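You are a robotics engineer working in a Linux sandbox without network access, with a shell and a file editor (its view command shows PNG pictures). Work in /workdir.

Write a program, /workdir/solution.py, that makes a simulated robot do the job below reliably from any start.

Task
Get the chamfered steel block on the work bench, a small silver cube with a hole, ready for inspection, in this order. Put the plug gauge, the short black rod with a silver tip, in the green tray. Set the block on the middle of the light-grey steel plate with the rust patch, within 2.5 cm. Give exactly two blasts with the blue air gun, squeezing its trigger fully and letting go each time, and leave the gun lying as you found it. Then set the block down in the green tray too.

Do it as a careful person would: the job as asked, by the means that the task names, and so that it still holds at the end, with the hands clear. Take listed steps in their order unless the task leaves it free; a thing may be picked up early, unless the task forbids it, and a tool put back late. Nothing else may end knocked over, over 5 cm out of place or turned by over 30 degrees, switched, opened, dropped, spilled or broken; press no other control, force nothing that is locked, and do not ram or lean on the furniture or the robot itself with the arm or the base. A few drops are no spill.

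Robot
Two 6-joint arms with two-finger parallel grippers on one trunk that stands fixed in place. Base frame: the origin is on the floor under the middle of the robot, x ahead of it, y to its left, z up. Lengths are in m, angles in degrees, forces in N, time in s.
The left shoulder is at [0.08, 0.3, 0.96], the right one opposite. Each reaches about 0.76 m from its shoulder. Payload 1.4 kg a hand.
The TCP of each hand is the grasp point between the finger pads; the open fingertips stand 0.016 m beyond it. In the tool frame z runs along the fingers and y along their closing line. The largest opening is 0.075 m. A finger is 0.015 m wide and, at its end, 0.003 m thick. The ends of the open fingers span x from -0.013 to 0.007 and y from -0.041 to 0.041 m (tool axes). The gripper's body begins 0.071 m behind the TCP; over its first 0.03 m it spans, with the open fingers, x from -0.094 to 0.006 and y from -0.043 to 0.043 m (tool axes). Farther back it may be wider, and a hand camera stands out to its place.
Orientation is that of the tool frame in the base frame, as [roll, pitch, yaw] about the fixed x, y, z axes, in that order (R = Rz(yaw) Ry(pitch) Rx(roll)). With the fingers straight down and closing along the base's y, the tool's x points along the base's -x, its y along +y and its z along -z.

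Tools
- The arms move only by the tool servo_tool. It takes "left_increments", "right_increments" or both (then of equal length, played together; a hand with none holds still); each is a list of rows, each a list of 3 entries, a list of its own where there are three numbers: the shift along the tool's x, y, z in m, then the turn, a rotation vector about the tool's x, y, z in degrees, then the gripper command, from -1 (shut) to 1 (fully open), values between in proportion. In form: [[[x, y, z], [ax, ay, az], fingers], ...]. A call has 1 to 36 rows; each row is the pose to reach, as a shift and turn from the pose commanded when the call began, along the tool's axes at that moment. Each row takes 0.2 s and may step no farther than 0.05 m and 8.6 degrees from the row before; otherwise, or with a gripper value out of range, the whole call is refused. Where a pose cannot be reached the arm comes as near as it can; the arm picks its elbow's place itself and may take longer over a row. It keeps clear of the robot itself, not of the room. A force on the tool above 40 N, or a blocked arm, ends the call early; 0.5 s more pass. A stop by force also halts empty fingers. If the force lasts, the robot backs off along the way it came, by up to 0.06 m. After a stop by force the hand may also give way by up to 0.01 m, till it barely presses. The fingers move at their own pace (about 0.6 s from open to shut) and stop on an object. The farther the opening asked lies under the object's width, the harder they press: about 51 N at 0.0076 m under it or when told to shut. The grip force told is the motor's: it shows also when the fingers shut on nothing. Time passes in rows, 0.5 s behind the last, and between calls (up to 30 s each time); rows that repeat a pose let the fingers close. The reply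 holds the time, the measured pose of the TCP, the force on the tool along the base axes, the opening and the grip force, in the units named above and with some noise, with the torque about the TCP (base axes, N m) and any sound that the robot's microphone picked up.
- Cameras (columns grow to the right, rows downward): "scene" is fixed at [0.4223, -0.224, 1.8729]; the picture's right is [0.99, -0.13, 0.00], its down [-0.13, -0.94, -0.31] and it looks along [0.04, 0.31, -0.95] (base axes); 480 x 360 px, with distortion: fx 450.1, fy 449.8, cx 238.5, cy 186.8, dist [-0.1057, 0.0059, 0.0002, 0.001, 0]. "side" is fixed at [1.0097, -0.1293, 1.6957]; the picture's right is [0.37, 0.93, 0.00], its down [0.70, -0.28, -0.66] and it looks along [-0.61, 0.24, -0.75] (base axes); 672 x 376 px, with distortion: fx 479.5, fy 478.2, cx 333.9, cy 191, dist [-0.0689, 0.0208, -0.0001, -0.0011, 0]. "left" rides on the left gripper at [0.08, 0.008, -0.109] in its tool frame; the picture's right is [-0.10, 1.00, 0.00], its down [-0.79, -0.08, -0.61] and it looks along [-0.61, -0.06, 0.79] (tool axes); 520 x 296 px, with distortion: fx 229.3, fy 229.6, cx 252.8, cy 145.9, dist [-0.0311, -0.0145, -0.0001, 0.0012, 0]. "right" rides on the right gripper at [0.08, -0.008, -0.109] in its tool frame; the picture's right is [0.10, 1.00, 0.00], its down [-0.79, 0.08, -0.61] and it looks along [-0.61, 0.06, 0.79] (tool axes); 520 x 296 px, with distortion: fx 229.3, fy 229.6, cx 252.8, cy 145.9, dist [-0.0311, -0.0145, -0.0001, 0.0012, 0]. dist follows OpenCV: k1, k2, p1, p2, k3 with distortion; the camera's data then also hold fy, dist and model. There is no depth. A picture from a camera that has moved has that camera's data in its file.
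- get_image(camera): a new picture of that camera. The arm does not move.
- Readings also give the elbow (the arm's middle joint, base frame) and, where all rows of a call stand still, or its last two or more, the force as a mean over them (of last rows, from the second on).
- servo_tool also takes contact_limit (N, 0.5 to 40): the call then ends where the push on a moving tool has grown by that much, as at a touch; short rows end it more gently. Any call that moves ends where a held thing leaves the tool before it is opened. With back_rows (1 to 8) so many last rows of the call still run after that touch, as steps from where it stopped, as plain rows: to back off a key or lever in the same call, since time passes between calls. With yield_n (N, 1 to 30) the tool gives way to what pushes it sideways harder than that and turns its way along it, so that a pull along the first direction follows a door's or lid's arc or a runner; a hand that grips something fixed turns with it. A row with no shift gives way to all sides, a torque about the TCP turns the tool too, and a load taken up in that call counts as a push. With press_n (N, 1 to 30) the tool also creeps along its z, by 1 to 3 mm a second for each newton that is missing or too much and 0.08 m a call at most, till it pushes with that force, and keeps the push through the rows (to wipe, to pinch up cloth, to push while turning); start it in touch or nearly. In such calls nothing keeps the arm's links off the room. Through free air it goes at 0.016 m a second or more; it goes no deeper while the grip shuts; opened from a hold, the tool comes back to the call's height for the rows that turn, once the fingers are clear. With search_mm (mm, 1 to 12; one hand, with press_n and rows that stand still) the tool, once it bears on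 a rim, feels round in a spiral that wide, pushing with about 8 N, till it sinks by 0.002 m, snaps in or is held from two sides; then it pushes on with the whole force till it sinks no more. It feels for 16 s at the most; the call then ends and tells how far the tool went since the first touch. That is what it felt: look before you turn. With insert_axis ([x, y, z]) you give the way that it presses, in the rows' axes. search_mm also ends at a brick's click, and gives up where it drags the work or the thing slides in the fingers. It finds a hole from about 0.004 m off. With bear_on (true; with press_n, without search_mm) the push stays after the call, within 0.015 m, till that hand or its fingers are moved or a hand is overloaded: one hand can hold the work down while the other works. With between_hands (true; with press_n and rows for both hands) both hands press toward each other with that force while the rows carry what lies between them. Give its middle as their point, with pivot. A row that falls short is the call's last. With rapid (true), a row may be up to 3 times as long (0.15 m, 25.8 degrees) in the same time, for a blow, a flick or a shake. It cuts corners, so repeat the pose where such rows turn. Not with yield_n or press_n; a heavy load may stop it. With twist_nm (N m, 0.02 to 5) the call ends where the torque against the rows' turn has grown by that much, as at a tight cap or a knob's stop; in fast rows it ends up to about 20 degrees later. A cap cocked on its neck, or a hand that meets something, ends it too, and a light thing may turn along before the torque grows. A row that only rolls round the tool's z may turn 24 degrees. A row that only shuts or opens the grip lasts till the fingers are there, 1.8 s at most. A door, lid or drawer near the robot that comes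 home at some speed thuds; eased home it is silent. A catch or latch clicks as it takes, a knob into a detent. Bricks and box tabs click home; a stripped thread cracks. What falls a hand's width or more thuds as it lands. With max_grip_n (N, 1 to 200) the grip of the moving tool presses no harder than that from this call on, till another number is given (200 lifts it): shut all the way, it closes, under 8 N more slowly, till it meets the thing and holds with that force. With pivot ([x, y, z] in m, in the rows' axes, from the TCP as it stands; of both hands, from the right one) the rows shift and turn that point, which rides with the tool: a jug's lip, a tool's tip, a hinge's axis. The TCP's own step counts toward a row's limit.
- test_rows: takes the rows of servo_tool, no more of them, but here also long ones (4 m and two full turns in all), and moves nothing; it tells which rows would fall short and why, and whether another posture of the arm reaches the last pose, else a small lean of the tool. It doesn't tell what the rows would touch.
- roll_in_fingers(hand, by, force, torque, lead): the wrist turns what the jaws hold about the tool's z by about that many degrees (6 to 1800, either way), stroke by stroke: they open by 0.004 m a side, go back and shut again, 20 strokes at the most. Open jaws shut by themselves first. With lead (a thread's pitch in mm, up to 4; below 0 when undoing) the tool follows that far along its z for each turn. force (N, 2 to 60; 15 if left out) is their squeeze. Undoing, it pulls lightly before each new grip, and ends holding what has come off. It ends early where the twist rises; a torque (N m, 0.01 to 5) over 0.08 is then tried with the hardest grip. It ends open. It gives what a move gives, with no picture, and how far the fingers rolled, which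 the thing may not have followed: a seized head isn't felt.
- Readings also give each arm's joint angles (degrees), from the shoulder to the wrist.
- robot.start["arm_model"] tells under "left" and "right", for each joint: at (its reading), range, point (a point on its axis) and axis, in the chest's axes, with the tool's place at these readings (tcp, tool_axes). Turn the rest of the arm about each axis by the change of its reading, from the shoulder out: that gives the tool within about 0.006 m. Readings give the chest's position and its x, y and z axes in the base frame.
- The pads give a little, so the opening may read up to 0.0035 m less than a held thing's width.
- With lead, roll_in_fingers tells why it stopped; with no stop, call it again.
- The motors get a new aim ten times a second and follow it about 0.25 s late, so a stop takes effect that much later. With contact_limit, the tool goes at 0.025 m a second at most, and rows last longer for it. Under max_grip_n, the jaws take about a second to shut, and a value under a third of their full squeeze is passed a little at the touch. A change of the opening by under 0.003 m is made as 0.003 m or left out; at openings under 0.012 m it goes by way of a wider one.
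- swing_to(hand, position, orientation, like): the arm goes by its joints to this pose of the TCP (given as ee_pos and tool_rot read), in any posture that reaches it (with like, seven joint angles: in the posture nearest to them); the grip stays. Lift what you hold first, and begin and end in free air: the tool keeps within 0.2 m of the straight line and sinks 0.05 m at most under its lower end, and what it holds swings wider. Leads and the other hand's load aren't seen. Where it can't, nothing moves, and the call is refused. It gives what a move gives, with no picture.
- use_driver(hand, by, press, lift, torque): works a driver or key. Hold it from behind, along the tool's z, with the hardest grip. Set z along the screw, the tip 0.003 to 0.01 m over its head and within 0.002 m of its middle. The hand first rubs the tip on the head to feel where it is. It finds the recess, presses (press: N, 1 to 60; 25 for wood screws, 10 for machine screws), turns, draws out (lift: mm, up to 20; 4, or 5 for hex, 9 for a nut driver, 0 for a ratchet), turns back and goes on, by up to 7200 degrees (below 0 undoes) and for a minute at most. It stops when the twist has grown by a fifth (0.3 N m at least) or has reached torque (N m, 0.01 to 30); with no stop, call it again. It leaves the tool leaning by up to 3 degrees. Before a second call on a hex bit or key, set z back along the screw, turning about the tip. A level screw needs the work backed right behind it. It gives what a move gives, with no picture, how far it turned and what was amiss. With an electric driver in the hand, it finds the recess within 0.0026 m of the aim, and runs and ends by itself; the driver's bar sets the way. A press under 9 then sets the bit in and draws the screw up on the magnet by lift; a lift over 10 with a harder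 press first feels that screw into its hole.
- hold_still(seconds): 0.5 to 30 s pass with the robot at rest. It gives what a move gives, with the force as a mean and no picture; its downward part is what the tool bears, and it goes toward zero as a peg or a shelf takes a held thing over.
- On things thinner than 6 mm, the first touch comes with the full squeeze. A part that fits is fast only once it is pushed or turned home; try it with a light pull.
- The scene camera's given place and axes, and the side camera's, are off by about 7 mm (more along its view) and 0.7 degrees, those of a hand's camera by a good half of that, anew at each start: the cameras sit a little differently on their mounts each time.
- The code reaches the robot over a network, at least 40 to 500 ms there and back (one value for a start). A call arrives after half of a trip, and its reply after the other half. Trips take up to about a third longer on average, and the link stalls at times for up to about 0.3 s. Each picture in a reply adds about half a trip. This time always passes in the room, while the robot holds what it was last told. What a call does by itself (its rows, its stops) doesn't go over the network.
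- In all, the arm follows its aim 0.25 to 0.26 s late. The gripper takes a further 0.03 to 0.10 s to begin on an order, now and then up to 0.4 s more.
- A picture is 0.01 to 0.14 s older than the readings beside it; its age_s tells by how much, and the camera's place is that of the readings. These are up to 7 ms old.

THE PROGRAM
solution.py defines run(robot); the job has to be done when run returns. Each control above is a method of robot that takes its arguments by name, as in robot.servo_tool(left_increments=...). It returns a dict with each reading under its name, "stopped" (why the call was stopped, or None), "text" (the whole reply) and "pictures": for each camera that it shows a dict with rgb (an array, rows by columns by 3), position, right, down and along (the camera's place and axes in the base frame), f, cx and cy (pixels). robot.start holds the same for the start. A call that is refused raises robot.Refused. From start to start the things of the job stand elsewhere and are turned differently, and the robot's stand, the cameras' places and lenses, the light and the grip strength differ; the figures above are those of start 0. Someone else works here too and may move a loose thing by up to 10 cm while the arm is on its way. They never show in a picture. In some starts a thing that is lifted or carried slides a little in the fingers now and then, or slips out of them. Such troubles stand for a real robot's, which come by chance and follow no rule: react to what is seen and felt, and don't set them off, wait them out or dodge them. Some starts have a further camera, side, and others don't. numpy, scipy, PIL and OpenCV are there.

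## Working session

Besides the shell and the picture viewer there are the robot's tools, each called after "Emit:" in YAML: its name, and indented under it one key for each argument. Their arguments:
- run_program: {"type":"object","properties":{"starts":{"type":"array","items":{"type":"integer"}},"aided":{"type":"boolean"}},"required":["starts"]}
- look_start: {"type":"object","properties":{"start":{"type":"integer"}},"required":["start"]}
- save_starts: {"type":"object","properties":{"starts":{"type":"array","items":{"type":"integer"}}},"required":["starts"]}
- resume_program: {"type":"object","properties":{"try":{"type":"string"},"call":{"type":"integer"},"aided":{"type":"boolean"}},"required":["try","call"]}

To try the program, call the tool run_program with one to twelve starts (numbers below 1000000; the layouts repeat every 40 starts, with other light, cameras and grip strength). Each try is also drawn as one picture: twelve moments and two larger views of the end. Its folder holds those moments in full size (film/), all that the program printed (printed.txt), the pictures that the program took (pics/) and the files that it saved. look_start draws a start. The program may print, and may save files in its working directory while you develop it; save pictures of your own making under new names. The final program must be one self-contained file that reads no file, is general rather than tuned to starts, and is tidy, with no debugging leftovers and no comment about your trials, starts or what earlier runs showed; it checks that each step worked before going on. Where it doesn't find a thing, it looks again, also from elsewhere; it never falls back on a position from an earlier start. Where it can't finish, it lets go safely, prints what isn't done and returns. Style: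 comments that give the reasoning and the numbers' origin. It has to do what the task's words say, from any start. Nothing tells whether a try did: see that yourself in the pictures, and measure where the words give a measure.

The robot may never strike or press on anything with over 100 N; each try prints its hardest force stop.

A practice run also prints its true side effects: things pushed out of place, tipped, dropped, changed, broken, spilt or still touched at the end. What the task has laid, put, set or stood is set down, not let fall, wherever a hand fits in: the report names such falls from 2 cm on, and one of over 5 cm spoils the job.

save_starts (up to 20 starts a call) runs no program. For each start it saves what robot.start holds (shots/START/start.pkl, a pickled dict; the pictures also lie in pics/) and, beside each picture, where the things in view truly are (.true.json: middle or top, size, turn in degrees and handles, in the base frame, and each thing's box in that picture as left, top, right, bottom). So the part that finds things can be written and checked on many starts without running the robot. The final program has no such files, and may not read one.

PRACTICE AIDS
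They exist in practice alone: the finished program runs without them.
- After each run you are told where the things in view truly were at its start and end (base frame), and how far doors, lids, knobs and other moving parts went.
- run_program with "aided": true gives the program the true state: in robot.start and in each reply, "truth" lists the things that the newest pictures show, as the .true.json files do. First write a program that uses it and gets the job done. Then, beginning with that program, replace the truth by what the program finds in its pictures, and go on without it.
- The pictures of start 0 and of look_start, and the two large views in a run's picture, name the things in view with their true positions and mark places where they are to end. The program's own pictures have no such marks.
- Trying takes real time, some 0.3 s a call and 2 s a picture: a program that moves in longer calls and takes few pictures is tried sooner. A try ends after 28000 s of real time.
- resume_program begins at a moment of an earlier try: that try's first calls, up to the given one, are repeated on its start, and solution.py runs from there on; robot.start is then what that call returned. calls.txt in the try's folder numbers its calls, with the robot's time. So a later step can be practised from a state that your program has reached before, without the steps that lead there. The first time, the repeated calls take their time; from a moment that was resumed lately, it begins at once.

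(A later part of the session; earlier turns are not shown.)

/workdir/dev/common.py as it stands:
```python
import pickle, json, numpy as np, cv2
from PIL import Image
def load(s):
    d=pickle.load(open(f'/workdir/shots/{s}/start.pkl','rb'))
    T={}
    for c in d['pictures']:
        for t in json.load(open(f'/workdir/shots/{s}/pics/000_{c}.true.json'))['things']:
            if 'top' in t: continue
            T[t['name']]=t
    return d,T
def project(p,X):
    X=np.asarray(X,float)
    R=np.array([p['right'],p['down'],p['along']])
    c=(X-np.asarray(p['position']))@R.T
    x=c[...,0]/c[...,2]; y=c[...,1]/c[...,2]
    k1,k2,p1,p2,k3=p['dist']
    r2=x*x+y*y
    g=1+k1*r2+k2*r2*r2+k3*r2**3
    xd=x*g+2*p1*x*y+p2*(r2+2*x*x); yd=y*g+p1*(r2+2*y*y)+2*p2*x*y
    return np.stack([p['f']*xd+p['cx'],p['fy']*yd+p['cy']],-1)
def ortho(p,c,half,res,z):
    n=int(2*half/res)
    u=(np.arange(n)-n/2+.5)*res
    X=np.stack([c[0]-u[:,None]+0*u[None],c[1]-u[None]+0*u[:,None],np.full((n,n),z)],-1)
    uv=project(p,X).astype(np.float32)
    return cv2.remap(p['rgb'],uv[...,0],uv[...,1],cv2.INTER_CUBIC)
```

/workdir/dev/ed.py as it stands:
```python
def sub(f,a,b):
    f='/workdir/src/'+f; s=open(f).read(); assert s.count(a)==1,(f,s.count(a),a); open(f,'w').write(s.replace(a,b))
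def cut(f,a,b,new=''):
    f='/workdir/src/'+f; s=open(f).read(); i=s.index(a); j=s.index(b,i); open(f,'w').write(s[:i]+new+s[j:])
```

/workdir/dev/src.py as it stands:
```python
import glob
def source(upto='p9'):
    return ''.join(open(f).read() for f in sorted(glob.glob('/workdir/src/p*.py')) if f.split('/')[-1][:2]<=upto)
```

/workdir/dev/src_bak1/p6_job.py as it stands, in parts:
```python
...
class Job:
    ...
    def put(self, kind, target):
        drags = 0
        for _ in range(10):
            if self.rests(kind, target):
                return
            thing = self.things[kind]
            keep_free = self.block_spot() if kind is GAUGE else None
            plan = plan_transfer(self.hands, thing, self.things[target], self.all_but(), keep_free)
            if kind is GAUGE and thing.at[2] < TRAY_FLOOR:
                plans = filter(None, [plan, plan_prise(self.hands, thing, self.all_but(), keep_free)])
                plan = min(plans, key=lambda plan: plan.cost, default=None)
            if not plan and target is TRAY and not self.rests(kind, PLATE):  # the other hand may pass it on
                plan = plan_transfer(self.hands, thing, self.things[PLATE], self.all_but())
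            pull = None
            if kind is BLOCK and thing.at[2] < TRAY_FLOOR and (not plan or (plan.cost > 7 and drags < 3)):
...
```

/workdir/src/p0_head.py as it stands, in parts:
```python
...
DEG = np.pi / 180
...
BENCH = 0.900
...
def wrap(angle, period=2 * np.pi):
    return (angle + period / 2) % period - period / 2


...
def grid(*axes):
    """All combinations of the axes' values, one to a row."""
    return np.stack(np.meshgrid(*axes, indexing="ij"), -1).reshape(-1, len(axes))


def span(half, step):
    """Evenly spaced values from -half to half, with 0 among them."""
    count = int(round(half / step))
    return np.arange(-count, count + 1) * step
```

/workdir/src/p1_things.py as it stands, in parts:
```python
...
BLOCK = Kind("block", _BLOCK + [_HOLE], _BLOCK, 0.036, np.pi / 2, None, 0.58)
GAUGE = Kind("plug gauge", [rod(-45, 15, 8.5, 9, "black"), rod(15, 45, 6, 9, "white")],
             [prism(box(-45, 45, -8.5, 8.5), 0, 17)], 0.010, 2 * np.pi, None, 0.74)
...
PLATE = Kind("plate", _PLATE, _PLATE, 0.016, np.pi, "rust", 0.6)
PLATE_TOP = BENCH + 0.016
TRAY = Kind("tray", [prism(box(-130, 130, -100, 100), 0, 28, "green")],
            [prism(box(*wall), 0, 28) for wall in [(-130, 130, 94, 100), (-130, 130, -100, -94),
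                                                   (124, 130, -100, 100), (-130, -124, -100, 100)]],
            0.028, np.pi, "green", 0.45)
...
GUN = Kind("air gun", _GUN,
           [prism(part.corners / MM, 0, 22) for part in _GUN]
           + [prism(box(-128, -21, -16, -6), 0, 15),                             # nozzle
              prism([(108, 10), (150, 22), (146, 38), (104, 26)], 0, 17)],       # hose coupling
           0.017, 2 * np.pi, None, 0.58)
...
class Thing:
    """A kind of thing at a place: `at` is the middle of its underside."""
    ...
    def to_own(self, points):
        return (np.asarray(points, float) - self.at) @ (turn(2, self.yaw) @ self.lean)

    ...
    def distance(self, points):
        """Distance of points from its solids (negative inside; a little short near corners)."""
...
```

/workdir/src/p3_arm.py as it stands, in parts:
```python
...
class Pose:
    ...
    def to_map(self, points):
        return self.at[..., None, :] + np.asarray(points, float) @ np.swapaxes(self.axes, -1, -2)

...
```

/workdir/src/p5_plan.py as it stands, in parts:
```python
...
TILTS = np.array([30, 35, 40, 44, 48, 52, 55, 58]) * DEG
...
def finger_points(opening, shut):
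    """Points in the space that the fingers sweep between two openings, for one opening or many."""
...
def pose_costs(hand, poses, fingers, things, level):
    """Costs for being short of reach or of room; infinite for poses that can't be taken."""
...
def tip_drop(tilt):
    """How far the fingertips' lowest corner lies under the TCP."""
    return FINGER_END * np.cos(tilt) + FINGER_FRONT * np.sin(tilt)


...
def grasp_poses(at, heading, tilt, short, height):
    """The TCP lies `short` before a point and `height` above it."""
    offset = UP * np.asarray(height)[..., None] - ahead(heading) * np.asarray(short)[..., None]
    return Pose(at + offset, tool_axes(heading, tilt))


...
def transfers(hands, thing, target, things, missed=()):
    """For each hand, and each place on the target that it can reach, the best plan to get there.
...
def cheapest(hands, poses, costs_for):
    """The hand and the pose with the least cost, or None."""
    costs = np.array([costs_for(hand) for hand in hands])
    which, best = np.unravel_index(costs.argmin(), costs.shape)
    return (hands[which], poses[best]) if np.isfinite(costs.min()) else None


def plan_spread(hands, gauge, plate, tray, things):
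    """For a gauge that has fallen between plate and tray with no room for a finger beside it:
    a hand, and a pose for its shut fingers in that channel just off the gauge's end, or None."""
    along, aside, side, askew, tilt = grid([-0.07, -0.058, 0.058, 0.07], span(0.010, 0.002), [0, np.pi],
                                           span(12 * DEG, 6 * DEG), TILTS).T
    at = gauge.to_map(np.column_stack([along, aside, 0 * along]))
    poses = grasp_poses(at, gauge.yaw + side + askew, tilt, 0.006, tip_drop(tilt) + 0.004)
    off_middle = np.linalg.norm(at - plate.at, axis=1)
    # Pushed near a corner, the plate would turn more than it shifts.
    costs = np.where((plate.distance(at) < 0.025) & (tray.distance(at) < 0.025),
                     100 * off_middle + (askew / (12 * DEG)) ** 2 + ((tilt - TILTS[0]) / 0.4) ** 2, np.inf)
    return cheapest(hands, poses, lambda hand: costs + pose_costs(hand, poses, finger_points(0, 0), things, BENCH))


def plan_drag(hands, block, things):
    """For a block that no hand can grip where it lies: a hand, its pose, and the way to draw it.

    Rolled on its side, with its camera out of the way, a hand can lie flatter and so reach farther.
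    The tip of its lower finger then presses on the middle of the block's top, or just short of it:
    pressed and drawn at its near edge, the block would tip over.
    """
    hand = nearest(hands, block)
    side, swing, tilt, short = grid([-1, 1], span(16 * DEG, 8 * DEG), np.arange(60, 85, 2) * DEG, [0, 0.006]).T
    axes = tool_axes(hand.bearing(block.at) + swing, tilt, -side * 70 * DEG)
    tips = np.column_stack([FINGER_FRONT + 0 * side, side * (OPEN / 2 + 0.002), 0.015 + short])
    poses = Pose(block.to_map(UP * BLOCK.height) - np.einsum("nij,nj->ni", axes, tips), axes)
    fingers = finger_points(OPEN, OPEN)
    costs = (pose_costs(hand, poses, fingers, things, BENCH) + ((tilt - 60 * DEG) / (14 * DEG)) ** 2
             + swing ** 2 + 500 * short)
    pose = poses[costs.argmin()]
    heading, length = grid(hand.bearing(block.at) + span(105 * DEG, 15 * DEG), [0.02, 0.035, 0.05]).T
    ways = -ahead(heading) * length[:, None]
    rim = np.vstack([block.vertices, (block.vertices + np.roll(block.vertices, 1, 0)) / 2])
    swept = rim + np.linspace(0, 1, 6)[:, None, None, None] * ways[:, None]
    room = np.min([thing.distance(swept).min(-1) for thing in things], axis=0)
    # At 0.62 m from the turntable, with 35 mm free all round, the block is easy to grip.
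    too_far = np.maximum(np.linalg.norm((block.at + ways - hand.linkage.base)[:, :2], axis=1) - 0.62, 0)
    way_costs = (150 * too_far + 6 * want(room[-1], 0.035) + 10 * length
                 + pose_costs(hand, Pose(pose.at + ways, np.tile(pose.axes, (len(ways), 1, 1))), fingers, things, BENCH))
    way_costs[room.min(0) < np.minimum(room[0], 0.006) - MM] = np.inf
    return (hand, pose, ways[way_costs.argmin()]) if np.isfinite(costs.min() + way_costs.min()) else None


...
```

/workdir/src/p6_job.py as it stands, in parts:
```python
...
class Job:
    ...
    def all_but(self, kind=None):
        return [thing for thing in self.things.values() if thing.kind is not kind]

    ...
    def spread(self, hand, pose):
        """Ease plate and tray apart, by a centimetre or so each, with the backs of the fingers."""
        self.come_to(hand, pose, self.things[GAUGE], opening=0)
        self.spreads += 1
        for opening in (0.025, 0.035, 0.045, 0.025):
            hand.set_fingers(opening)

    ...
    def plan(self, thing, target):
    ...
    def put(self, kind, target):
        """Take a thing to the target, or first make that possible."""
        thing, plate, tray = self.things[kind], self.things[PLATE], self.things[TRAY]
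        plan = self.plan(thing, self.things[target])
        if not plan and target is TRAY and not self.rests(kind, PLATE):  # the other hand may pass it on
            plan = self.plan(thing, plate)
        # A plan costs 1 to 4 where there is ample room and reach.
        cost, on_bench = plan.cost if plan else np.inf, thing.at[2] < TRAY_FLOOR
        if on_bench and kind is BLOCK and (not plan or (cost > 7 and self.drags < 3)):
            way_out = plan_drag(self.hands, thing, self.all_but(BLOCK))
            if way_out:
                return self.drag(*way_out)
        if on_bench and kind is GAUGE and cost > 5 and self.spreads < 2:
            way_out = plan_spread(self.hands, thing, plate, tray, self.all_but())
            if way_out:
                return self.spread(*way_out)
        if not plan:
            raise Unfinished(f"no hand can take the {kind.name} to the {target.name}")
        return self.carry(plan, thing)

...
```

Emit:
run_program:
  starts: [0,2,6,9,13,26]
  aided: true

```text
start 0: the program ran to its end; ended at 263 s after 156 calls; force stops 0; side effects: block done tipped; block done was dropped, not set down; chamfered steel block was let fall 8 cm into its place; picture: runs/036_start0/film.png
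truly, at the start (base frame, m): plug gauge middle [0.51, 0.0, 0.925], turned 180.0 degrees; green tray middle [0.56, 0.175, 0.914], turned -180.0 degrees; chamfered steel block middle [0.614, -0.118, 0.918], turned -118.0 degrees; steel plate middle [0.51, 0.0, 0.908], turned -90.0 degrees; blue air gun trigger middle [0.536, -0.18, 0.91], turned to -0.0 degrees (shut 0.0, open 14.0); green tray top [0.56, 0.175, 0.902], turned 179.0 degrees; air blow gun middle [0.503, -0.195, 0.911], turned -4.0 degrees; scrap tin middle [0.49, 0.48, 0.93], turned -180.0 degrees; steel slug middle [0.49, 0.499, 0.908], turned -180.0 degrees; wire brush middle [0.58, 0.66, 0.92], turned -100.0 degrees; vice jaw middle [0.738, 0.36, 0.943], slid to 0.0 (shut -0.03, open 0.052)
truly, at the end (base frame, m): plug gauge middle [0.606, 0.138, 0.912], turned 172.0 degrees; green tray middle [0.56, 0.175, 0.914], turned -180.0 degrees; chamfered steel block middle [0.506, 0.128, 0.925], turned -49.0 degrees; steel plate middle [0.51, 0.0, 0.908], turned -90.0 degrees; blue air gun trigger middle [0.536, -0.18, 0.91], turned to -0.0 degrees (shut 0.0, open 14.0); green tray top [0.56, 0.175, 0.902], turned 179.0 degrees; scrap tin middle [0.49, 0.48, 0.93], turned -180.0 degrees; steel slug middle [0.49, 0.499, 0.908], turned -180.0 degrees; steel slug middle [0.509, 0.48, 0.908], turned 180.0 degrees; air blow gun middle [0.503, -0.195, 0.911], turned -4.0 degrees; wire brush middle [0.58, 0.66, 0.92], turned -100.0 degrees; vice jaw middle [0.738, 0.36, 0.943], slid to 0.0 (shut -0.03, open 0.052)
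truly, parts that move: blue air gun trigger turns from 0 (shut) to 14 (open) degrees: -0 at the start, -0 to -0 on the way, -0 at the end; vice jaw slides from -30 (shut) to 52 (open) mm: 0 at the start, 0 to 0 on the way, 0 at the end; vice crank turns from 0 (shut) to 360 (open) degrees: 0 at the start, 0 to 0 on the way, 0 at the end
Looking again: practice drop
Stopped, because the block is nowhere to be seen. Not done: lost.

start 2: the program ran to its end; ended at 618 s after 432 calls; force stops 0; side effects: block done tipped; picture: runs/036_start2/film.png
truly, at the start (base frame, m): plug gauge middle [0.56, 0.0, 0.925], turned 180.0 degrees; green tray middle [0.647, 0.18, 0.914], turned 174.0 degrees; chamfered steel block middle [0.524, -0.105, 0.918], turned -21.0 degrees; steel plate middle [0.56, 0.0, 0.908], turned -90.0 degrees; blue air gun trigger middle [0.586, -0.18, 0.91], turned to -0.0 degrees (shut 0.0, open 14.0); green tray top [0.647, 0.18, 0.902], turned 172.0 degrees; steel slug middle [0.521, 0.48, 0.908], turned 180.0 degrees; air blow gun middle [0.553, -0.195, 0.911], turned -4.0 degrees; scrap tin middle [0.54, 0.48, 0.93], turned -180.0 degrees; steel slug middle [0.559, 0.48, 0.908], turned 180.0 degrees; steel slug middle [0.54, 0.499, 0.908], turned -180.0 degrees; vice jaw middle [0.788, 0.36, 0.943], slid to 0.0 (shut -0.03, open 0.052); wire brush middle [0.63, 0.66, 0.92], turned -100.0 degrees
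truly, at the end (base frame, m): plug gauge middle [0.65, 0.13, 0.912], turned 152.0 degrees; green tray middle [0.647, 0.18, 0.914], turned 173.0 degrees; chamfered steel block middle [0.595, 0.129, 0.925], turned -13.0 degrees; steel plate middle [0.56, 0.0, 0.908], turned -90.0 degrees; blue air gun trigger middle [0.586, -0.18, 0.91], turned to -0.0 degrees (shut 0.0, open 14.0); green tray top [0.647, 0.18, 0.902], turned 172.0 degrees; steel slug middle [0.521, 0.48, 0.908], turned 180.0 degrees; scrap tin middle [0.54, 0.48, 0.93], turned -180.0 degrees; steel slug middle [0.54, 0.499, 0.908], turned -180.0 degrees; steel slug middle [0.559, 0.48, 0.908], turned 180.0 degrees; air blow gun middle [0.553, -0.195, 0.911], turned -4.0 degrees; wire brush middle [0.63, 0.66, 0.92], turned -100.0 degrees
truly, parts that move: blue air gun trigger turns from 0 (shut) to 14 (open) degrees: -0 at the start, -0 to -0 on the way, -0 at the end; vice jaw slides from -30 (shut) to 52 (open) mm: 0 at the start, 0 to 0 on the way, 0 at the end; vice crank turns from 0 (shut) to 360 (open) degrees: 0 at the start, 0 to 0 on the way, 0 at the end
Looking again: the block isn't where it was
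Looking again: practice drop
Looking again: the block isn't where it was
Looking again: the block isn't where it was
Looking again: practice drop
Looking again: the block isn't where it was
Looking again: practice drop
Stopped, because the block is nowhere to be seen. Not done: lost.

start 6: the program ran to its end; ended at 98 s after 45 calls; force stops 0; side effects: none; picture: runs/036_start6/film.png
truly, at the start (base frame, m): plug gauge middle [0.51, -0.05, 0.925], turned 180.0 degrees; green tray middle [0.581, 0.146, 0.914], turned -14.0 degrees; chamfered steel block middle [0.661, -0.151, 0.918], turned -111.0 degrees; steel plate middle [0.51, -0.05, 0.908], turned -90.0 degrees; blue air gun trigger middle [0.536, -0.23, 0.91], turned to -0.0 degrees (shut 0.0, open 14.0); green tray top [0.581, 0.146, 0.902], turned -15.0 degrees; steel slug middle [0.471, 0.43, 0.908], turned 180.0 degrees; scrap tin middle [0.49, 0.43, 0.93], turned -180.0 degrees; steel slug middle [0.49, 0.449, 0.908], turned -180.0 degrees; air blow gun middle [0.503, -0.245, 0.911], turned -4.0 degrees; steel slug middle [0.509, 0.43, 0.908], turned 180.0 degrees; wire brush middle [0.58, 0.61, 0.92], turned -100.0 degrees; vice jaw middle [0.738, 0.31, 0.943], slid to 0.0 (shut -0.03, open 0.052)
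truly, at the end (base frame, m): plug gauge middle [0.544, 0.041, 0.908], turned 166.0 degrees; green tray middle [0.581, 0.146, 0.914], turned -14.0 degrees; chamfered steel block middle [0.661, -0.151, 0.918], turned -111.0 degrees; steel plate middle [0.51, -0.05, 0.908], turned -90.0 degrees; blue air gun trigger middle [0.536, -0.23, 0.91], turned to -0.0 degrees (shut 0.0, open 14.0); green tray top [0.581, 0.146, 0.902], turned -15.0 degrees; steel slug middle [0.471, 0.43, 0.908], turned 180.0 degrees; scrap tin middle [0.49, 0.43, 0.93], turned -180.0 degrees; steel slug middle [0.49, 0.449, 0.908], turned -180.0 degrees; steel slug middle [0.509, 0.43, 0.908], turned 180.0 degrees; air blow gun middle [0.503, -0.245, 0.911], turned -4.0 degrees; wire brush middle [0.58, 0.61, 0.92], turned -100.0 degrees; vice jaw middle [0.738, 0.31, 0.943], slid to 0.0 (shut -0.03, open 0.052)
truly, parts that move: blue air gun trigger turns from 0 (shut) to 14 (open) degrees: -0 at the start, -0 to -0 on the way, -0 at the end; vice jaw slides from -30 (shut) to 52 (open) mm: 0 at the start, 0 to 0 on the way, 0 at the end
Looking again: stopped in row 1 (left hand): the held thing left the tool; the commanded pose is now the measured one
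Stopped, because no hand can take the plug gauge to the tray. Not done: g.

start 9: the program ran to its end; ended at 644 s after 481 calls; force stops 0; side effects: block done tipped; picture: runs/036_start9/film.png
truly, at the start (base frame, m): plug gauge middle [0.51, 0.0, 0.925], turned 180.0 degrees; green tray middle [0.601, 0.185, 0.914], turned -1.0 degrees; chamfered steel block middle [0.52, -0.102, 0.918], turned -102.0 degrees; steel plate middle [0.51, 0.0, 0.908], turned -90.0 degrees; blue air gun trigger middle [0.536, -0.18, 0.91], turned to -0.0 degrees (shut 0.0, open 14.0); green tray top [0.601, 0.185, 0.902], turned -2.0 degrees; scrap tin middle [0.49, 0.48, 0.93], turned -180.0 degrees; air blow gun middle [0.503, -0.195, 0.911], turned -4.0 degrees; wire brush middle [0.58, 0.66, 0.92], turned -100.0 degrees; vice jaw middle [0.738, 0.36, 0.943], slid to 0.0 (shut -0.03, open 0.052)
truly, at the end (base frame, m): plug gauge middle [0.634, 0.136, 0.912], turned 176.0 degrees; green tray middle [0.601, 0.185, 0.914], turned -1.0 degrees; chamfered steel block middle [0.533, 0.136, 0.925], turned -11.0 degrees; steel plate middle [0.51, 0.0, 0.908], turned -90.0 degrees; blue air gun trigger middle [0.536, -0.18, 0.91], turned to -0.0 degrees (shut 0.0, open 14.0); green tray top [0.601, 0.185, 0.902], turned -2.0 degrees; scrap tin middle [0.49, 0.48, 0.93], turned -180.0 degrees; air blow gun middle [0.503, -0.195, 0.911], turned -4.0 degrees; wire brush middle [0.58, 0.66, 0.92], turned -100.0 degrees; vice jaw middle [0.738, 0.36, 0.943], slid to 0.0 (shut -0.03, open 0.052)
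truly, parts that move: blue air gun trigger turns from 0 (shut) to 14 (open) degrees: -0 at the start, -0 to -0 on the way, -0 at the end; vice jaw slides from -30 (shut) to 52 (open) mm: 0 at the start, 0 to 0 on the way, 0 at the end; vice crank turns from 0 (shut) to 360 (open) degrees: 0 at the start, 0 to 0 on the way, 0 at the end
Looking again: the plug gauge isn't where it was
Looking again: practice drop
Looking again: practice drop
Looking again: practice drop
Looking again: the block isn't where it was
Looking again: practice drop
Done: the plug gauge and the block are in the tray, and two blasts were given.

start 13: the program ran to its end; ended at 356 s after 256 calls; force stops 0; side effects: block done tipped; picture: runs/036_start13/film.png
truly, at the start (base frame, m): plug gauge middle [0.51, 0.0, 0.925], turned 180.0 degrees; green tray middle [0.554, 0.2, 0.914], turned -180.0 degrees; chamfered steel block middle [0.611, -0.121, 0.918], turned -59.0 degrees; steel plate middle [0.51, 0.0, 0.908], turned -90.0 degrees; blue air gun trigger middle [0.536, -0.18, 0.91], turned to -0.0 degrees (shut 0.0, open 14.0); green tray top [0.554, 0.2, 0.902], turned 179.0 degrees; air blow gun middle [0.503, -0.195, 0.911], turned -4.0 degrees; scrap tin middle [0.49, 0.48, 0.93], turned -180.0 degrees; wire brush middle [0.58, 0.66, 0.92], turned -100.0 degrees; vice jaw middle [0.738, 0.36, 0.943], slid to 0.0 (shut -0.03, open 0.052)
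truly, at the end (base frame, m): plug gauge middle [0.6, 0.161, 0.912], turned 177.0 degrees; green tray middle [0.554, 0.2, 0.914], turned -180.0 degrees; chamfered steel block middle [0.487, 0.076, 0.921], turned 91.0 degrees; steel plate middle [0.51, 0.0, 0.908], turned -90.0 degrees; blue air gun trigger middle [0.536, -0.18, 0.91], turned to -0.0 degrees (shut 0.0, open 14.0); green tray top [0.554, 0.2, 0.902], turned 179.0 degrees; scrap tin middle [0.49, 0.48, 0.93], turned -180.0 degrees; steel slug middle [0.49, 0.499, 0.908], turned -180.0 degrees; steel slug middle [0.509, 0.48, 0.908], turned 180.0 degrees; air blow gun middle [0.503, -0.195, 0.911], turned -4.0 degrees; wire brush middle [0.58, 0.66, 0.92], turned -100.0 degrees; vice jaw middle [0.738, 0.36, 0.943], slid to 0.0 (shut -0.03, open 0.052)
truly, parts that move: blue air gun trigger turns from 0 (shut) to 14 (open) degrees: -0 at the start, -0 to -0 on the way, -0 at the end; vice jaw slides from -30 (shut) to 52 (open) mm: 0 at the start, 0 to 0 on the way, 0 at the end; vice crank turns from 0 (shut) to 360 (open) degrees: 0 at the start, 0 to 0 on the way, 0 at the end
Looking again: practice drop
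Looking again: practice drop
Stopped, because the block is nowhere to be seen. Not done: lost.

start 26: the program ran to its end; ended at 640 s after 447 calls; force stops 0; side effects: block done tipped; picture: runs/036_start26/film.png
truly, at the start (base frame, m): plug gauge middle [0.51, -0.05, 0.925], turned 180.0 degrees; green tray middle [0.551, 0.146, 0.914], turned 1.0 degrees; chamfered steel block middle [0.671, -0.196, 0.918], turned 120.0 degrees; steel plate middle [0.51, -0.05, 0.908], turned -90.0 degrees; blue air gun trigger middle [0.547, -0.245, 0.91], turned to -0.0 degrees (shut 0.0, open 14.0); green tray top [0.551, 0.146, 0.902], turned 0.0 degrees; steel slug middle [0.471, 0.43, 0.908], turned 180.0 degrees; steel slug middle [0.49, 0.411, 0.908], turned 180.0 degrees; scrap tin middle [0.49, 0.43, 0.93], turned -180.0 degrees; steel slug middle [0.49, 0.449, 0.908], turned -180.0 degrees; steel slug middle [0.509, 0.43, 0.908], turned 180.0 degrees; air blow gun middle [0.511, -0.243, 0.911], turned -30.0 degrees; wire brush middle [0.58, 0.61, 0.92], turned -100.0 degrees; vice jaw middle [0.738, 0.31, 0.943], slid to 0.0 (shut -0.03, open 0.052)
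truly, at the end (base frame, m): plug gauge middle [0.601, 0.105, 0.912], turned 169.0 degrees; green tray middle [0.551, 0.146, 0.914], turned 1.0 degrees; chamfered steel block middle [0.526, 0.095, 0.925], turned -91.0 degrees; steel plate middle [0.51, -0.05, 0.908], turned -90.0 degrees; blue air gun trigger middle [0.547, -0.245, 0.91], turned to -0.0 degrees (shut 0.0, open 14.0); green tray top [0.551, 0.146, 0.902], turned 0.0 degrees; steel slug middle [0.471, 0.43, 0.908], turned 180.0 degrees; scrap tin middle [0.49, 0.43, 0.93], turned -180.0 degrees; steel slug middle [0.49, 0.411, 0.908], turned 180.0 degrees; steel slug middle [0.49, 0.449, 0.908], turned -180.0 degrees; steel slug middle [0.509, 0.43, 0.908], turned 180.0 degrees; air blow gun middle [0.511, -0.243, 0.911], turned -30.0 degrees; wire brush middle [0.58, 0.61, 0.92], turned -100.0 degrees; vice jaw middle [0.738, 0.31, 0.943], slid to 0.0 (shut -0.03, open 0.052)
truly, parts that move: blue air gun trigger turns from 0 (shut) to 14 (open) degrees: -0 at the start, -0 to -0 on the way, -0 at the end; vice jaw slides from -30 (shut) to 52 (open) mm: 0 at the start, 0 to 0 on the way, 0 at the end; vice crank turns from 0 (shut) to 360 (open) degrees: 0 at the start, 0 to 0 on the way, 0 at the end
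Looking again: stopped in row 3 (right hand): the held thing left the tool; the commanded pose is now the measured one
Looking again: practice drop
Looking again: stopped in row 1 (left hand): the held thing left the tool; the commanded pose is now the measured one
Looking again: the block isn't where it was
Looking again: practice drop
Looking again: practice drop
Stopped, because the block is nowhere to be seen. Not done: lost.
```

```bash
cd /workdir/dev; for s in 0 2 9 13 26; do echo == $s; grep -E 'DROP|TRUTH|SURVEY|!!' ../runs/036_start$s/log.txt | awk '/DROP|left the tool/{print; n=2; next} n>0&&/TRUTH|SURVEY/{print; n--}' | sed -e 's/SURVEY.*| block/   seen block/' | cut -c1-200; done; grep -E 'SURVEY|PLAN|SPREAD' ../runs/036_start6/log.txt | cut -c1-220
```

```text
== 0
DROP 1 inside -6 yaw -27
TRUTH [{'centre': [0.506, 0.128, 0.925], 'size': [0.042, 0.042, 0.036], 'yaw': -49.0, 'tilt': 90, 'foot_top_z': [0.904, 0.946]}]
TRUTH [{'centre': [0.506, 0.128, 0.925], 'size': [0.042, 0.042, 0.036], 'yaw': -49.0, 'tilt': 90, 'foot_top_z': [0.904, 0.946]}]
== 2
DROP 1 inside 10 yaw -15
TRUTH [{'centre': [0.605, 0.12, 0.931], 'size': [0.042, 0.042, 0.036], 'yaw': -27.0, 'tilt': 56, 'foot_top_z': [0.904, 0.959]}]
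   seen block [608.  83. 924.] 48 s0.61 lean37
DROP 2 inside -8 yaw -15
TRUTH [{'centre': [0.551, 0.066, 0.928], 'size': [0.042, 0.042, 0.036], 'yaw': -5.0, 'tilt': 29, 'foot_top_z': [0.901, 0.955]}]
TRUTH [{'centre': [0.551, 0.066, 0.928], 'size': [0.042, 0.042, 0.036], 'yaw': -5.0, 'tilt': 29, 'foot_top_z': [0.901, 0.955]}]
DROP 3 inside 7 yaw -15
TRUTH [{'centre': [0.595, 0.129, 0.925], 'size': [0.042, 0.042, 0.036], 'yaw': -13.0, 'tilt': 90, 'foot_top_z': [0.904, 0.946]}]
TRUTH [{'centre': [0.595, 0.129, 0.925], 'size': [0.042, 0.042, 0.036], 'yaw': -13.0, 'tilt': 90, 'foot_top_z': [0.904, 0.946]}]
== 9
DROP 1 inside -22 yaw -21
TRUTH [{'centre': [0.514, 0.002, 0.934], 'size': [0.042, 0.042, 0.036], 'yaw': -128.0, 'tilt': 0, 'foot_top_z': [0.916, 0.952]}]
   seen block [524.  19. 916.] 51 s0.82
DROP 2 inside 2 yaw -14
TRUTH [{'centre': [0.527, 0.088, 0.946], 'size': [0.042, 0.042, 0.036], 'yaw': -107.0, 'tilt': 0, 'foot_top_z': [0.928, 0.964]}]
TRUTH [{'centre': [0.527, 0.088, 0.946], 'size': [0.042, 0.042, 0.036], 'yaw': -107.0, 'tilt': 0, 'foot_top_z': [0.928, 0.964]}]
DROP 3 inside 12 yaw -14
TRUTH [{'centre': [0.528, 0.058, 0.932], 'size': [0.042, 0.042, 0.036], 'yaw': -114.0, 'tilt': 27, 'foot_top_z': [0.904, 0.961]}]
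   seen block [536.  82. 928.] 69 s0.76
DROP 4 inside 17 yaw -12
TRUTH [{'centre': [0.533, 0.136, 0.925], 'size': [0.042, 0.042, 0.036], 'yaw': -11.0, 'tilt': 90, 'foot_top_z': [0.904, 0.946]}]
   seen block [543. 151. 904.] 80 s0.72
== 13
DROP 1 inside 22 yaw -21
TRUTH [{'centre': [0.496, 0.125, 0.935], 'size': [0.042, 0.042, 0.036], 'yaw': -35.0, 'tilt': 32, 'foot_top_z': [0.904, 0.966]}]
   seen block [487. 128. 916.] 49 s0.82 lean25
DROP 2 inside -6 yaw -23
TRUTH [{'centre': [0.487, 0.076, 0.921], 'size': [0.042, 0.042, 0.036], 'yaw': 91.0, 'tilt': 90, 'foot_top_z': [0.9, 0.942]}]
TRUTH [{'centre': [0.487, 0.076, 0.921], 'size': [0.042, 0.042, 0.036], 'yaw': 91.0, 'tilt': 90, 'foot_top_z': [0.9, 0.942]}]
== 26
!! put stopped in row 3 (right hand): the held thing left the tool; the commanded pose is now the measured one
TRUTH [{'centre': [0.633, -0.158, 0.918], 'size': [0.042, 0.042, 0.036], 'yaw': 128.0, 'tilt': 0, 'foot_top_z': [0.9, 0.936]}]
   seen block [ 645. -163.  900.] 37 s0.87
DROP 1 inside -9 yaw -32
TRUTH [{'centre': [0.484, 0.021, 0.927], 'size': [0.042, 0.042, 0.036], 'yaw': -179.0, 'tilt': 57, 'foot_top_z': [0.9, 0.955]}]
   seen block [496.  13. 908.] 91 s0.66 lean24
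!! put stopped in row 1 (left hand): the held thing left the tool; the commanded pose is now the measured one
TRUTH [{'centre': [0.481, 0.023, 0.927], 'size': [0.042, 0.042, 0.036], 'yaw': 179.0, 'tilt': 61, 'foot_top_z': [0.9, 0.954]}]
   seen block [492.  29. 917.] 0 s0.59 lean39
DROP 2 inside -14 yaw -31
TRUTH [{'centre': [0.516, 0.021, 0.925], 'size': [0.042, 0.042, 0.036], 'yaw': -180.0, 'tilt': 154, 'foot_top_z': [0.9, 0.951]}]
   seen block [527.   7. 909.] -1 s0.72 lean27
DROP 3 inside 5 yaw -30
TRUTH [{'centre': [0.526, 0.095, 0.925], 'size': [0.042, 0.042, 0.036], 'yaw': -91.0, 'tilt': 90, 'foot_top_z': [0.904, 0.946]}]
TRUTH [{'centre': [0.526, 0.095, 0.925], 'size': [0.042, 0.042, 0.036], 'yaw': -91.0, 'tilt': 90, 'foot_top_z': [0.904, 0.946]}]
SURVEY plate [523. -54. 900.] 0 s0.93 | tray [594. 142. 900.] 166 s0.82 | air gun [ 517. -251.  900.] 355 s0.79 | plug gauge [524. -54. 916.] -1 s0.90 | block [ 675. -156.  900.] 68 s0.85
PLAN plug gauge tray left cost 1.1 tilt 40 grasp [-18.   0.  19.] spot [-45.  45.   4.] swing -20 open 55
SURVEY plate [523. -54. 900.] 0 s0.93 | tray [594. 142. 900.] 166 s0.82 | air gun [ 517. -251.  900.] 355 s0.79 | plug gauge [558.  37. 900.] 346 s0.92 | block [ 675. -156.  900.] 68 s0.85
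PLAN plug gauge tray None
PLAN plug gauge plate None
SPREAD None
```

```bash
cd /workdir/dev; cat > /tmp/e6.py <<'EOF'
from ed import *
s=open('/workdir/src/p5_plan.py').read()
a=s.index('def plan_spread('); b=s.index('def plan_drag(')
new='''def plan_spread(hands, gauge, things):
    """For a gauge that has fallen against the plate, the tray or both, with no room for a finger
    beside it: a hand, and a pose for its shut fingers just off the gauge's end, or None."""
    walls = [thing for thing in things if thing.kind in (PLATE, TRAY) and thing.distance(gauge.vertices).min() < 0.012]
    if not walls:
        return None
    along, aside, side, askew, tilt = grid([-0.07, -0.058, 0.058, 0.07], span(0.010, 0.002), [0, np.pi],
                                           span(12 * DEG, 6 * DEG), TILTS).T
    at = gauge.to_map(np.column_stack([along, aside, 0 * along]))
    poses = grasp_poses(at, gauge.yaw + side + askew, tilt, 0.006, tip_drop(tilt) + 0.004)
    # Pushed near a corner, a thing would turn more than it shifts.
    off_middle = np.linalg.norm(at - walls[0].at, axis=1)
    off_wall = np.max([wall.distance(at) for wall in walls], axis=0)
    costs = np.where(off_wall < 0.025, 100 * off_middle + 400 * off_wall + (askew / (12 * DEG)) ** 2
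                     + ((tilt - TILTS[0]) / 0.4) ** 2, np.inf)
    return cheapest(hands, poses, lambda hand: costs + pose_costs(hand, poses, finger_points(0, 0), things, BENCH))


'''
open('/workdir/src/p5_plan.py','w').write(s[:a]+new+s[b:])
sub('p6_job.py','plan_spread(self.hands, thing, plate, tray, self.all_but())','plan_spread(self.hands, thing, self.all_but())')
sub('p6_job.py','''        thing, plate, tray = self.things[kind], self.things[PLATE], self.things[TRAY]
''','''        thing = self.things[kind]
''')
sub('p6_job.py','plan = self.plan(thing, plate)','plan = self.plan(thing, self.things[PLATE])')
sub('p6_job.py','"""Ease plate and tray apart, by a centimetre or so each, with the backs of the fingers."""','"""Ease the plate or the tray off the gauge, by a centimetre or so, with the backs of the fingers."""')
EOF
PYTHONPATH=. python3 /tmp/e6.py; cat > t_gap.py <<'EOF'
"""offline: for gauge poses all over the channel, is there a plan or a way out?"""
import sys
from multiprocessing import Pool
from src import source
exec(source('p9'))
from common import load
N={'steel plate':(PLATE,90),'green tray':(TRAY,0),'air blow gun':(GUN,-2),'plug gauge':(GAUGE,180),'chamfered steel block':(BLOCK,0)}
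class Rb: pass
def one(s):
    rng=np.random.default_rng(s)
    d,T=load(s); rb=Rb(); rb.start=d; j=Job(rb); o=[]
    j.things={k:Thing(k,np.array([*T[n]['centre'][:2],PLATE_TOP if k is GAUGE else BENCH]),(T[n]['yaw']+dy)*DEG) for n,(k,dy) in N.items()}
    plate,tray=j.things[PLATE],j.things[TRAY]; sg=np.sign(plate.to_own(tray.at)[1]); y0=j.things[GAUGE].yaw
    for mode in ('plate','tray'):
        x=rng.uniform(-.01,.04)*np.sign(np.cos(plate.yaw-y0))
        yaw=y0 if mode=='plate' else y0+wrap(tray.yaw-y0,np.pi/2)
        ys=np.arange(.059,.2,.001); ok=[]
        for y in ys:
            g=Thing(GAUGE,plate.to_map([x,sg*y,0]),yaw)
            pts=g.to_map(grid(span(.045,.015),[-.0085,.0085],[.005]))
            if tray.distance(pts).min()<0.001: break
            if plate.distance(pts).min()>0: ok.append(g)
        if not ok: o.append('-'); continue
        g=ok[0] if mode=='plate' else ok[-1]; j.things[GAUGE]=g
        ps=transfers(j.hands,g,tray,j.all_but()); c=min([p.cost for p in ps],default=np.inf)
        w=plan_spread(j.hands,g,j.all_but())
        o.append(f"{mode[0]} c{c:.0f} "+(f"{w[0].side[0]}{np.arccos(-w[1].axes[2,2])/DEG:.0f}/{g.to_own(w[1].at)[0]*1000:.0f}" if w else 'NONE'))
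    return f'{s}: '+', '.join(o)
print(' | '.join(Pool(2).map(one,[int(a) for a in sys.argv[1:]] or range(40))))
EOF
time python3 t_gap.py
```

```text
0: p cinf l30/-76, t cinf l30/-76 | 1: p cinf l30/-76, t cinf l40/64 | 2: p cinf l30/-76, t cinf l44/64 | 3: p cinf l40/64, t cinf l30/-76 | 4: p cinf l40/-76, t cinf l35/-76 | 5: p cinf l30/-76, t cinf l30/-76 | 6: p cinf l30/-76, t cinf l40/64 | 7: p cinf l30/-76, t cinf l30/-76 | 8: p cinf l30/-76, t cinf l30/-76 | 9: p cinf l30/-76, t cinf l35/64 | 10: p cinf l35/-76, t cinf l30/-76 | 11: p cinf l30/-76, t cinf l30/-76 | 12: p cinf l30/-76, t cinf l35/-76 | 13: p cinf l30/-76, t cinf l40/64 | 14: p cinf l30/-76, t cinf l30/-76 | 15: p cinf l30/-76, t cinf l40/64 | 16: p cinf l30/-76, t cinf l30/-76 | 17: p cinf l30/-76, t cinf l52/64 | 18: p cinf l30/-76, t cinf l44/64 | 19: p cinf l30/-76, t cinf l30/-76 | 20: p cinf l30/-76, t cinf l40/64 | 21: p cinf l30/-76, t cinf l30/-76 | 22: p cinf l30/-76, t cinf l35/-76 | 23: p cinf l30/-76, t cinf l44/64 | 24: p cinf l30/-76, t cinf l30/-76 | 25: p cinf l30/-76, t cinf l44/64 | 26: p cinf l30/-76, t cinf l40/64 | 27: p cinf l35/-76, t cinf l30/-76 | 28: p cinf l30/-76, t cinf l30/-76 | 29: p cinf l30/-76, t cinf l30/-76 | 30: p cinf l30/-76, t cinf l30/-76 | 31: p cinf l35/-76, t cinf l52/64 | 32: p cinf l30/-76, t cinf l44/64 | 33: p cinf l30/-76, t cinf l40/64 | 34: p cinf l30/-76, t cinf l35/-76 | 35: p cinf l30/-76, t cinf l30/-76 | 36: p cinf l30/-76, t cinf l35/64 | 37: p cinf l30/-76, t cinf l30/-76 | 38: p cinf l30/-76, t cinf l35/64 | 39: p cinf l30/-76, t cinf l30/-76
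real	1m20.690s
user	2m32.589s
sys	0m5.658s
```

```bash
cd /workdir; ls; ls src dev; wc -l src/*.py; cat dev/build.py; cat dev/gap.py; cat dev/log.py
```

```text
dev
pics
runs
shots
solution.py
src
start0
dev:
a.txt
avg.py
b.txt
build.py
cases.pkl
common.py
drop.py
e.py
ed.py
exp1.py
exp2.py
exp3.py
exp4.py
exp5.py
exp_lib.py
f1.py
f2.py
f3.py
f4.py
fing.pkl
g1.py
gap.py
gun.py
held.py
kin.py
lib0.py
log.py
mkcases.py
mont.py
moved.py
noblow.py
o.png
o2.png
r1.py
r2.py
r3.py
reach.py
reg.py
rep.py
rim.py
sheet.py
sheet0.png
sheet12.png
sheet24.png
sheet36.png
src.py
src_bak1
src_bak2
src_bak3
survey.py
survey.txt
t_case.py
t_feas.py
t_find.py
t_first.py
t_gap.py
t_gauge.py
t_hand.py
t_l4.py
t_load.py
t_load2.py
t_look.py
t_look2.py
t_mc.py
t_plan.py
t_reach.py
t_reg.py
t_seq.py
t_tilt.py
tab.py
tw.pkl
z.py

src:
p0_head.py
p1_things.py
p2_see.py
p3_arm.py
p4_hand.py
p5_plan.py
p6_job.py
   64 src/p0_head.py
  140 src/p1_things.py
  234 src/p2_see.py
  121 src/p3_arm.py
  311 src/p4_hand.py
  272 src/p5_plan.py
  345 src/p6_job.py
 1487 total
import sys
from src import source
open('/workdir/solution.py','w').write(source(sys.argv[2] if len(sys.argv)>2 else 'p4')+open(sys.argv[1]).read() if len(sys.argv)>1 else source())

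# ---- practice harness: put the gauge in the gap, then let the program fetch it
import pickle
_bo=Job.bring_over; _done=[]
def _bring(j,hand,goal,hold,kind):
    if _done: return _bo(j,hand,goal,hold,kind)
    _done.append(1); taken=hand.pose; thing=j.things[kind]
    rng=np.random.default_rng(int(hand.robot.start['pictures']['scene']['rgb'].sum()))
    plate=j.things[PLATE]; tray=j.things[TRAY]
    s=np.sign(plate.to_own(tray.at)[1]); fw=np.sign(np.cos(plate.yaw))
    spot=plate.to_map([fw*rng.uniform(-.01,.025),s*rng.uniform(.058,.066),.030])
    head=np.arctan2(taken.axes[1,2],taken.axes[0,2])
    p=carried(taken,thing,spot,wrap(plate.yaw-head,np.pi))
    hand.rise(taken.shifted(UP*.027)); hand.move(p.shifted(UP*.012)); hand.settle(p.shifted(UP*.012)); hand.move(p,speed=.05); hand.settle(p)
    hand.set_fingers(min(hand.opening+.012,OPEN))
    raise Upset('practice drop')
Job.bring_over=_bring
_n=[0]
def _scene_view(j):
    r=j.robot.get_image(camera='scene'); v=View(r['pictures']['scene']); _n[0]+=1
    for h in j.hands:
        for so in h.solids(): v.cover(v.clear,so,1)
    tr=[t for t in r.get('truth',[]) if 'centre' in t and t['name'] in('plug gauge','chamfered steel block','steel plate','green tray','air blow gun')]
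    pickle.dump(dict(pic=r['pictures']['scene'],truth=tr,things={k.name:(t.at,t.yaw,t.score) for k,t in j.things.items()},hand=[h.pose.at for h in j.hands]),open(f'scene{_n[0]:02d}.pkl','wb'))
    L('TRUTH',' | '.join(f"{t['name'][-5:]} {(np.array(t['centre'])*1000).round()} {t['yaw']} tilt {t.get('tilt')}" for t in tr if t['name'][-5:] in('gauge',' tray','plate')))
    return v
Job.scene_view=_scene_view
_sl=Job.steps_left
Job.steps_left=lambda j:{k:v for k,v in _sl(j).items() if 'gauge' in k}


# ---- dev logging
np.set_printoptions(suppress=True,linewidth=200)
_log=open('log.txt','w')
def L(*a): print(*a,file=_log,flush=True)
def _st(h):
    p=h.pose
    return f"{h.side[0]} t{h.reply['t']:.1f} at {(p.at*1000).round(1)} tilt {np.arccos(-p.axes[2,2])/DEG:.1f} lead {((h.aim.at-h.read.at)*1000).round(0)} op {h.opening*1000:.1f} {h.reply.get('stopped') or ''}{' OUT' if 'out of reach' in h.reply.get('text','') else ''}"
def _wrap(cls,name,post):
    f=getattr(cls,name)
    def g(self,*a,**k):
        try: r=f(self,*a,**k)
        except (Upset,Unfinished) as e:
            L('!!',name,e); raise
        post(self,r,*a,**k); return r
    setattr(cls,name,g)
def _txt(h):
    t=h.reply['text']; m=re.findall(r'[^\n]*(?:sound|hear|hiss|thud|click)[^\n]*',t)
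    return ' '.join(m)[:200]
_wrap(Hand,'move',lambda h,r,*p,**k:L('  move',_st(h),'err',((h.pose.at-p[-1].at)*1000).round(1),f'{h.pose.angle_to(p[-1])/DEG:.1f}'))
_wrap(Hand,'drive',lambda h,r,*p,**k:_txt(h) and L('  SOUND',_txt(h)))
_wrap(Hand,'set_fingers',lambda h,r,o:L(' fingers',o,_st(h),h.reply[h.side+'_grip_force'],_txt(h)))
_wrap(Hand,'bear_down',lambda h,r,p,d:L(' down',_st(h),'dz %.1f'%((h.pose.at[2]-p.at[2])*1000)))
_look=Hand.look
def _l(h,*a,**k):
    b=h.pose; r=_look(h,*a,**k); L(' look',r[1],((h.pose.at-b.at)*1000).round(1),h.mount_shift*1000); return r
Hand.look=_l
def _th(t): return f"{t.kind.name} {(t.at*1000).round(0)} {t.yaw/DEG:.0f} s{t.score:.2f}"+(f" lean{np.arccos(t.lean[2,2])/DEG:.0f}" if t.lean[2,2]<.999 else "")
_wrap(Job,'survey',lambda j,r:L('SURVEY',' | '.join(_th(t) for t in j.things.values())))
_bf=best_fit
def best_fit(view,thing,reach,*a):
    f=_bf(view,thing,reach,*a)
    if reach>.01: L(' fit',thing.kind.name,((f.at-thing.at)*1000).round(1),f'{(f.yaw-thing.yaw)/DEG:.0f} s{f.score:.2f}')
    return f
_pt=Job.plan
def _plan(j,thing,target):
    p=_pt(j,thing,target)
    L(' ERR',[(h.errors/np.array([DEG]*6+[MM]*3)).round(1).tolist() for h in j.hands])
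    L('PLAN',thing.kind.name,target.kind.name,p and f"{p.hand.side} cost {p.cost:.1f} tilt {np.arccos(-p.grasp.axes[2,2])/DEG:.0f} grasp {((p.grasp.at-thing.at)*1000).round(0)} spot {(target.to_own(p.spot)*1000).round(0)} swing {wrap(p.swing)/DEG:.0f} open {p.opening*1000:.0f}")
    return p
Job.plan=_plan
_pd=plan_drag
def plan_drag(*a):
    p=_pd(*a); L('DRAG',p and f"{p[0].side} tilt {np.arccos(-p[1].axes[2,2])/DEG:.0f} xz {p[1].axes[:,0].round(2)} way {(p[2]*1000).round(0)}"); return p
_ps=plan_squeeze
def plan_squeeze(hands,gun,*a):
    p=_ps(hands,gun,*a); L('GUN',p and f"{p[0].side} tilt {np.arccos(-p[1].axes[2,2])/DEG:.0f} head {wrap(np.arctan2(p[1].axes[1,2],p[1].axes[0,2])-gun.yaw)/DEG:.0f}"); return p
_sp=plan_spread
def plan_spread(hands,gauge,*a):
    p=_sp(hands,gauge,*a); L('SPREAD',p and f"{p[0].side} tilt {np.arccos(-p[1].axes[2,2])/DEG:.0f} at {((p[1].at-gauge.at)*1000).round()}"); return p
_fd=Job.find
def _find(j,v,k):
    f=_fd(j,v,k)
    if v is not j.scene: L(' FIND',k.name,f and _th(f),'gap %.0f'%(gap(f,j.things[k])*1000) if f and k in j.things else '')
    return f
Job.find=_find
_rf=Job.confirm_from_above
def _cfa(j,t):
    import builtins
    global refine
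    r0=refine
    def r1(v,t):
        f=r0(v,t); L(' above',t.kind.name,f'{f.score/t.score:.2f} gap {gap(f,t)*1000:.0f}'); return f
    refine=r1
    try: _rf(j,t)
    finally: refine=r0
Job.confirm_from_above=_cfa
for _n_ in ('put','blow'): _wrap(Job,_n_,lambda *a,**k:None)
_sl_=Hand.slide
def _slide(h,load):
    r=_sl_(h,load); L(f' slide {r*1000:.0f} under {(h.pose.at[2]+(load.vertices@h.pose.axes[2]).min())*1000:.0f}'); return r
Hand.slide=_slide
_dr_=Hand.drive
def _drive(h,aims,**k):
    t0=h.reply['t']; r=_dr_(h,aims,**k)
    if aims and h.fingers==-1:
        dj=(h.linkage.inverse(aims[-1])[0]-h.linkage.inverse(h.read)[0])/DEG
        L('   jl',dj.round(1),'bend %.0f'%(h.linkage.inverse(h.read)[0][2]/DEG),'rows',len(aims),'dt %.1f'%(h.reply['t']-t0),'F',np.round(h.reply[h.side+'_wrist_force']),r or '')
    return r
Hand.drive=_drive
```

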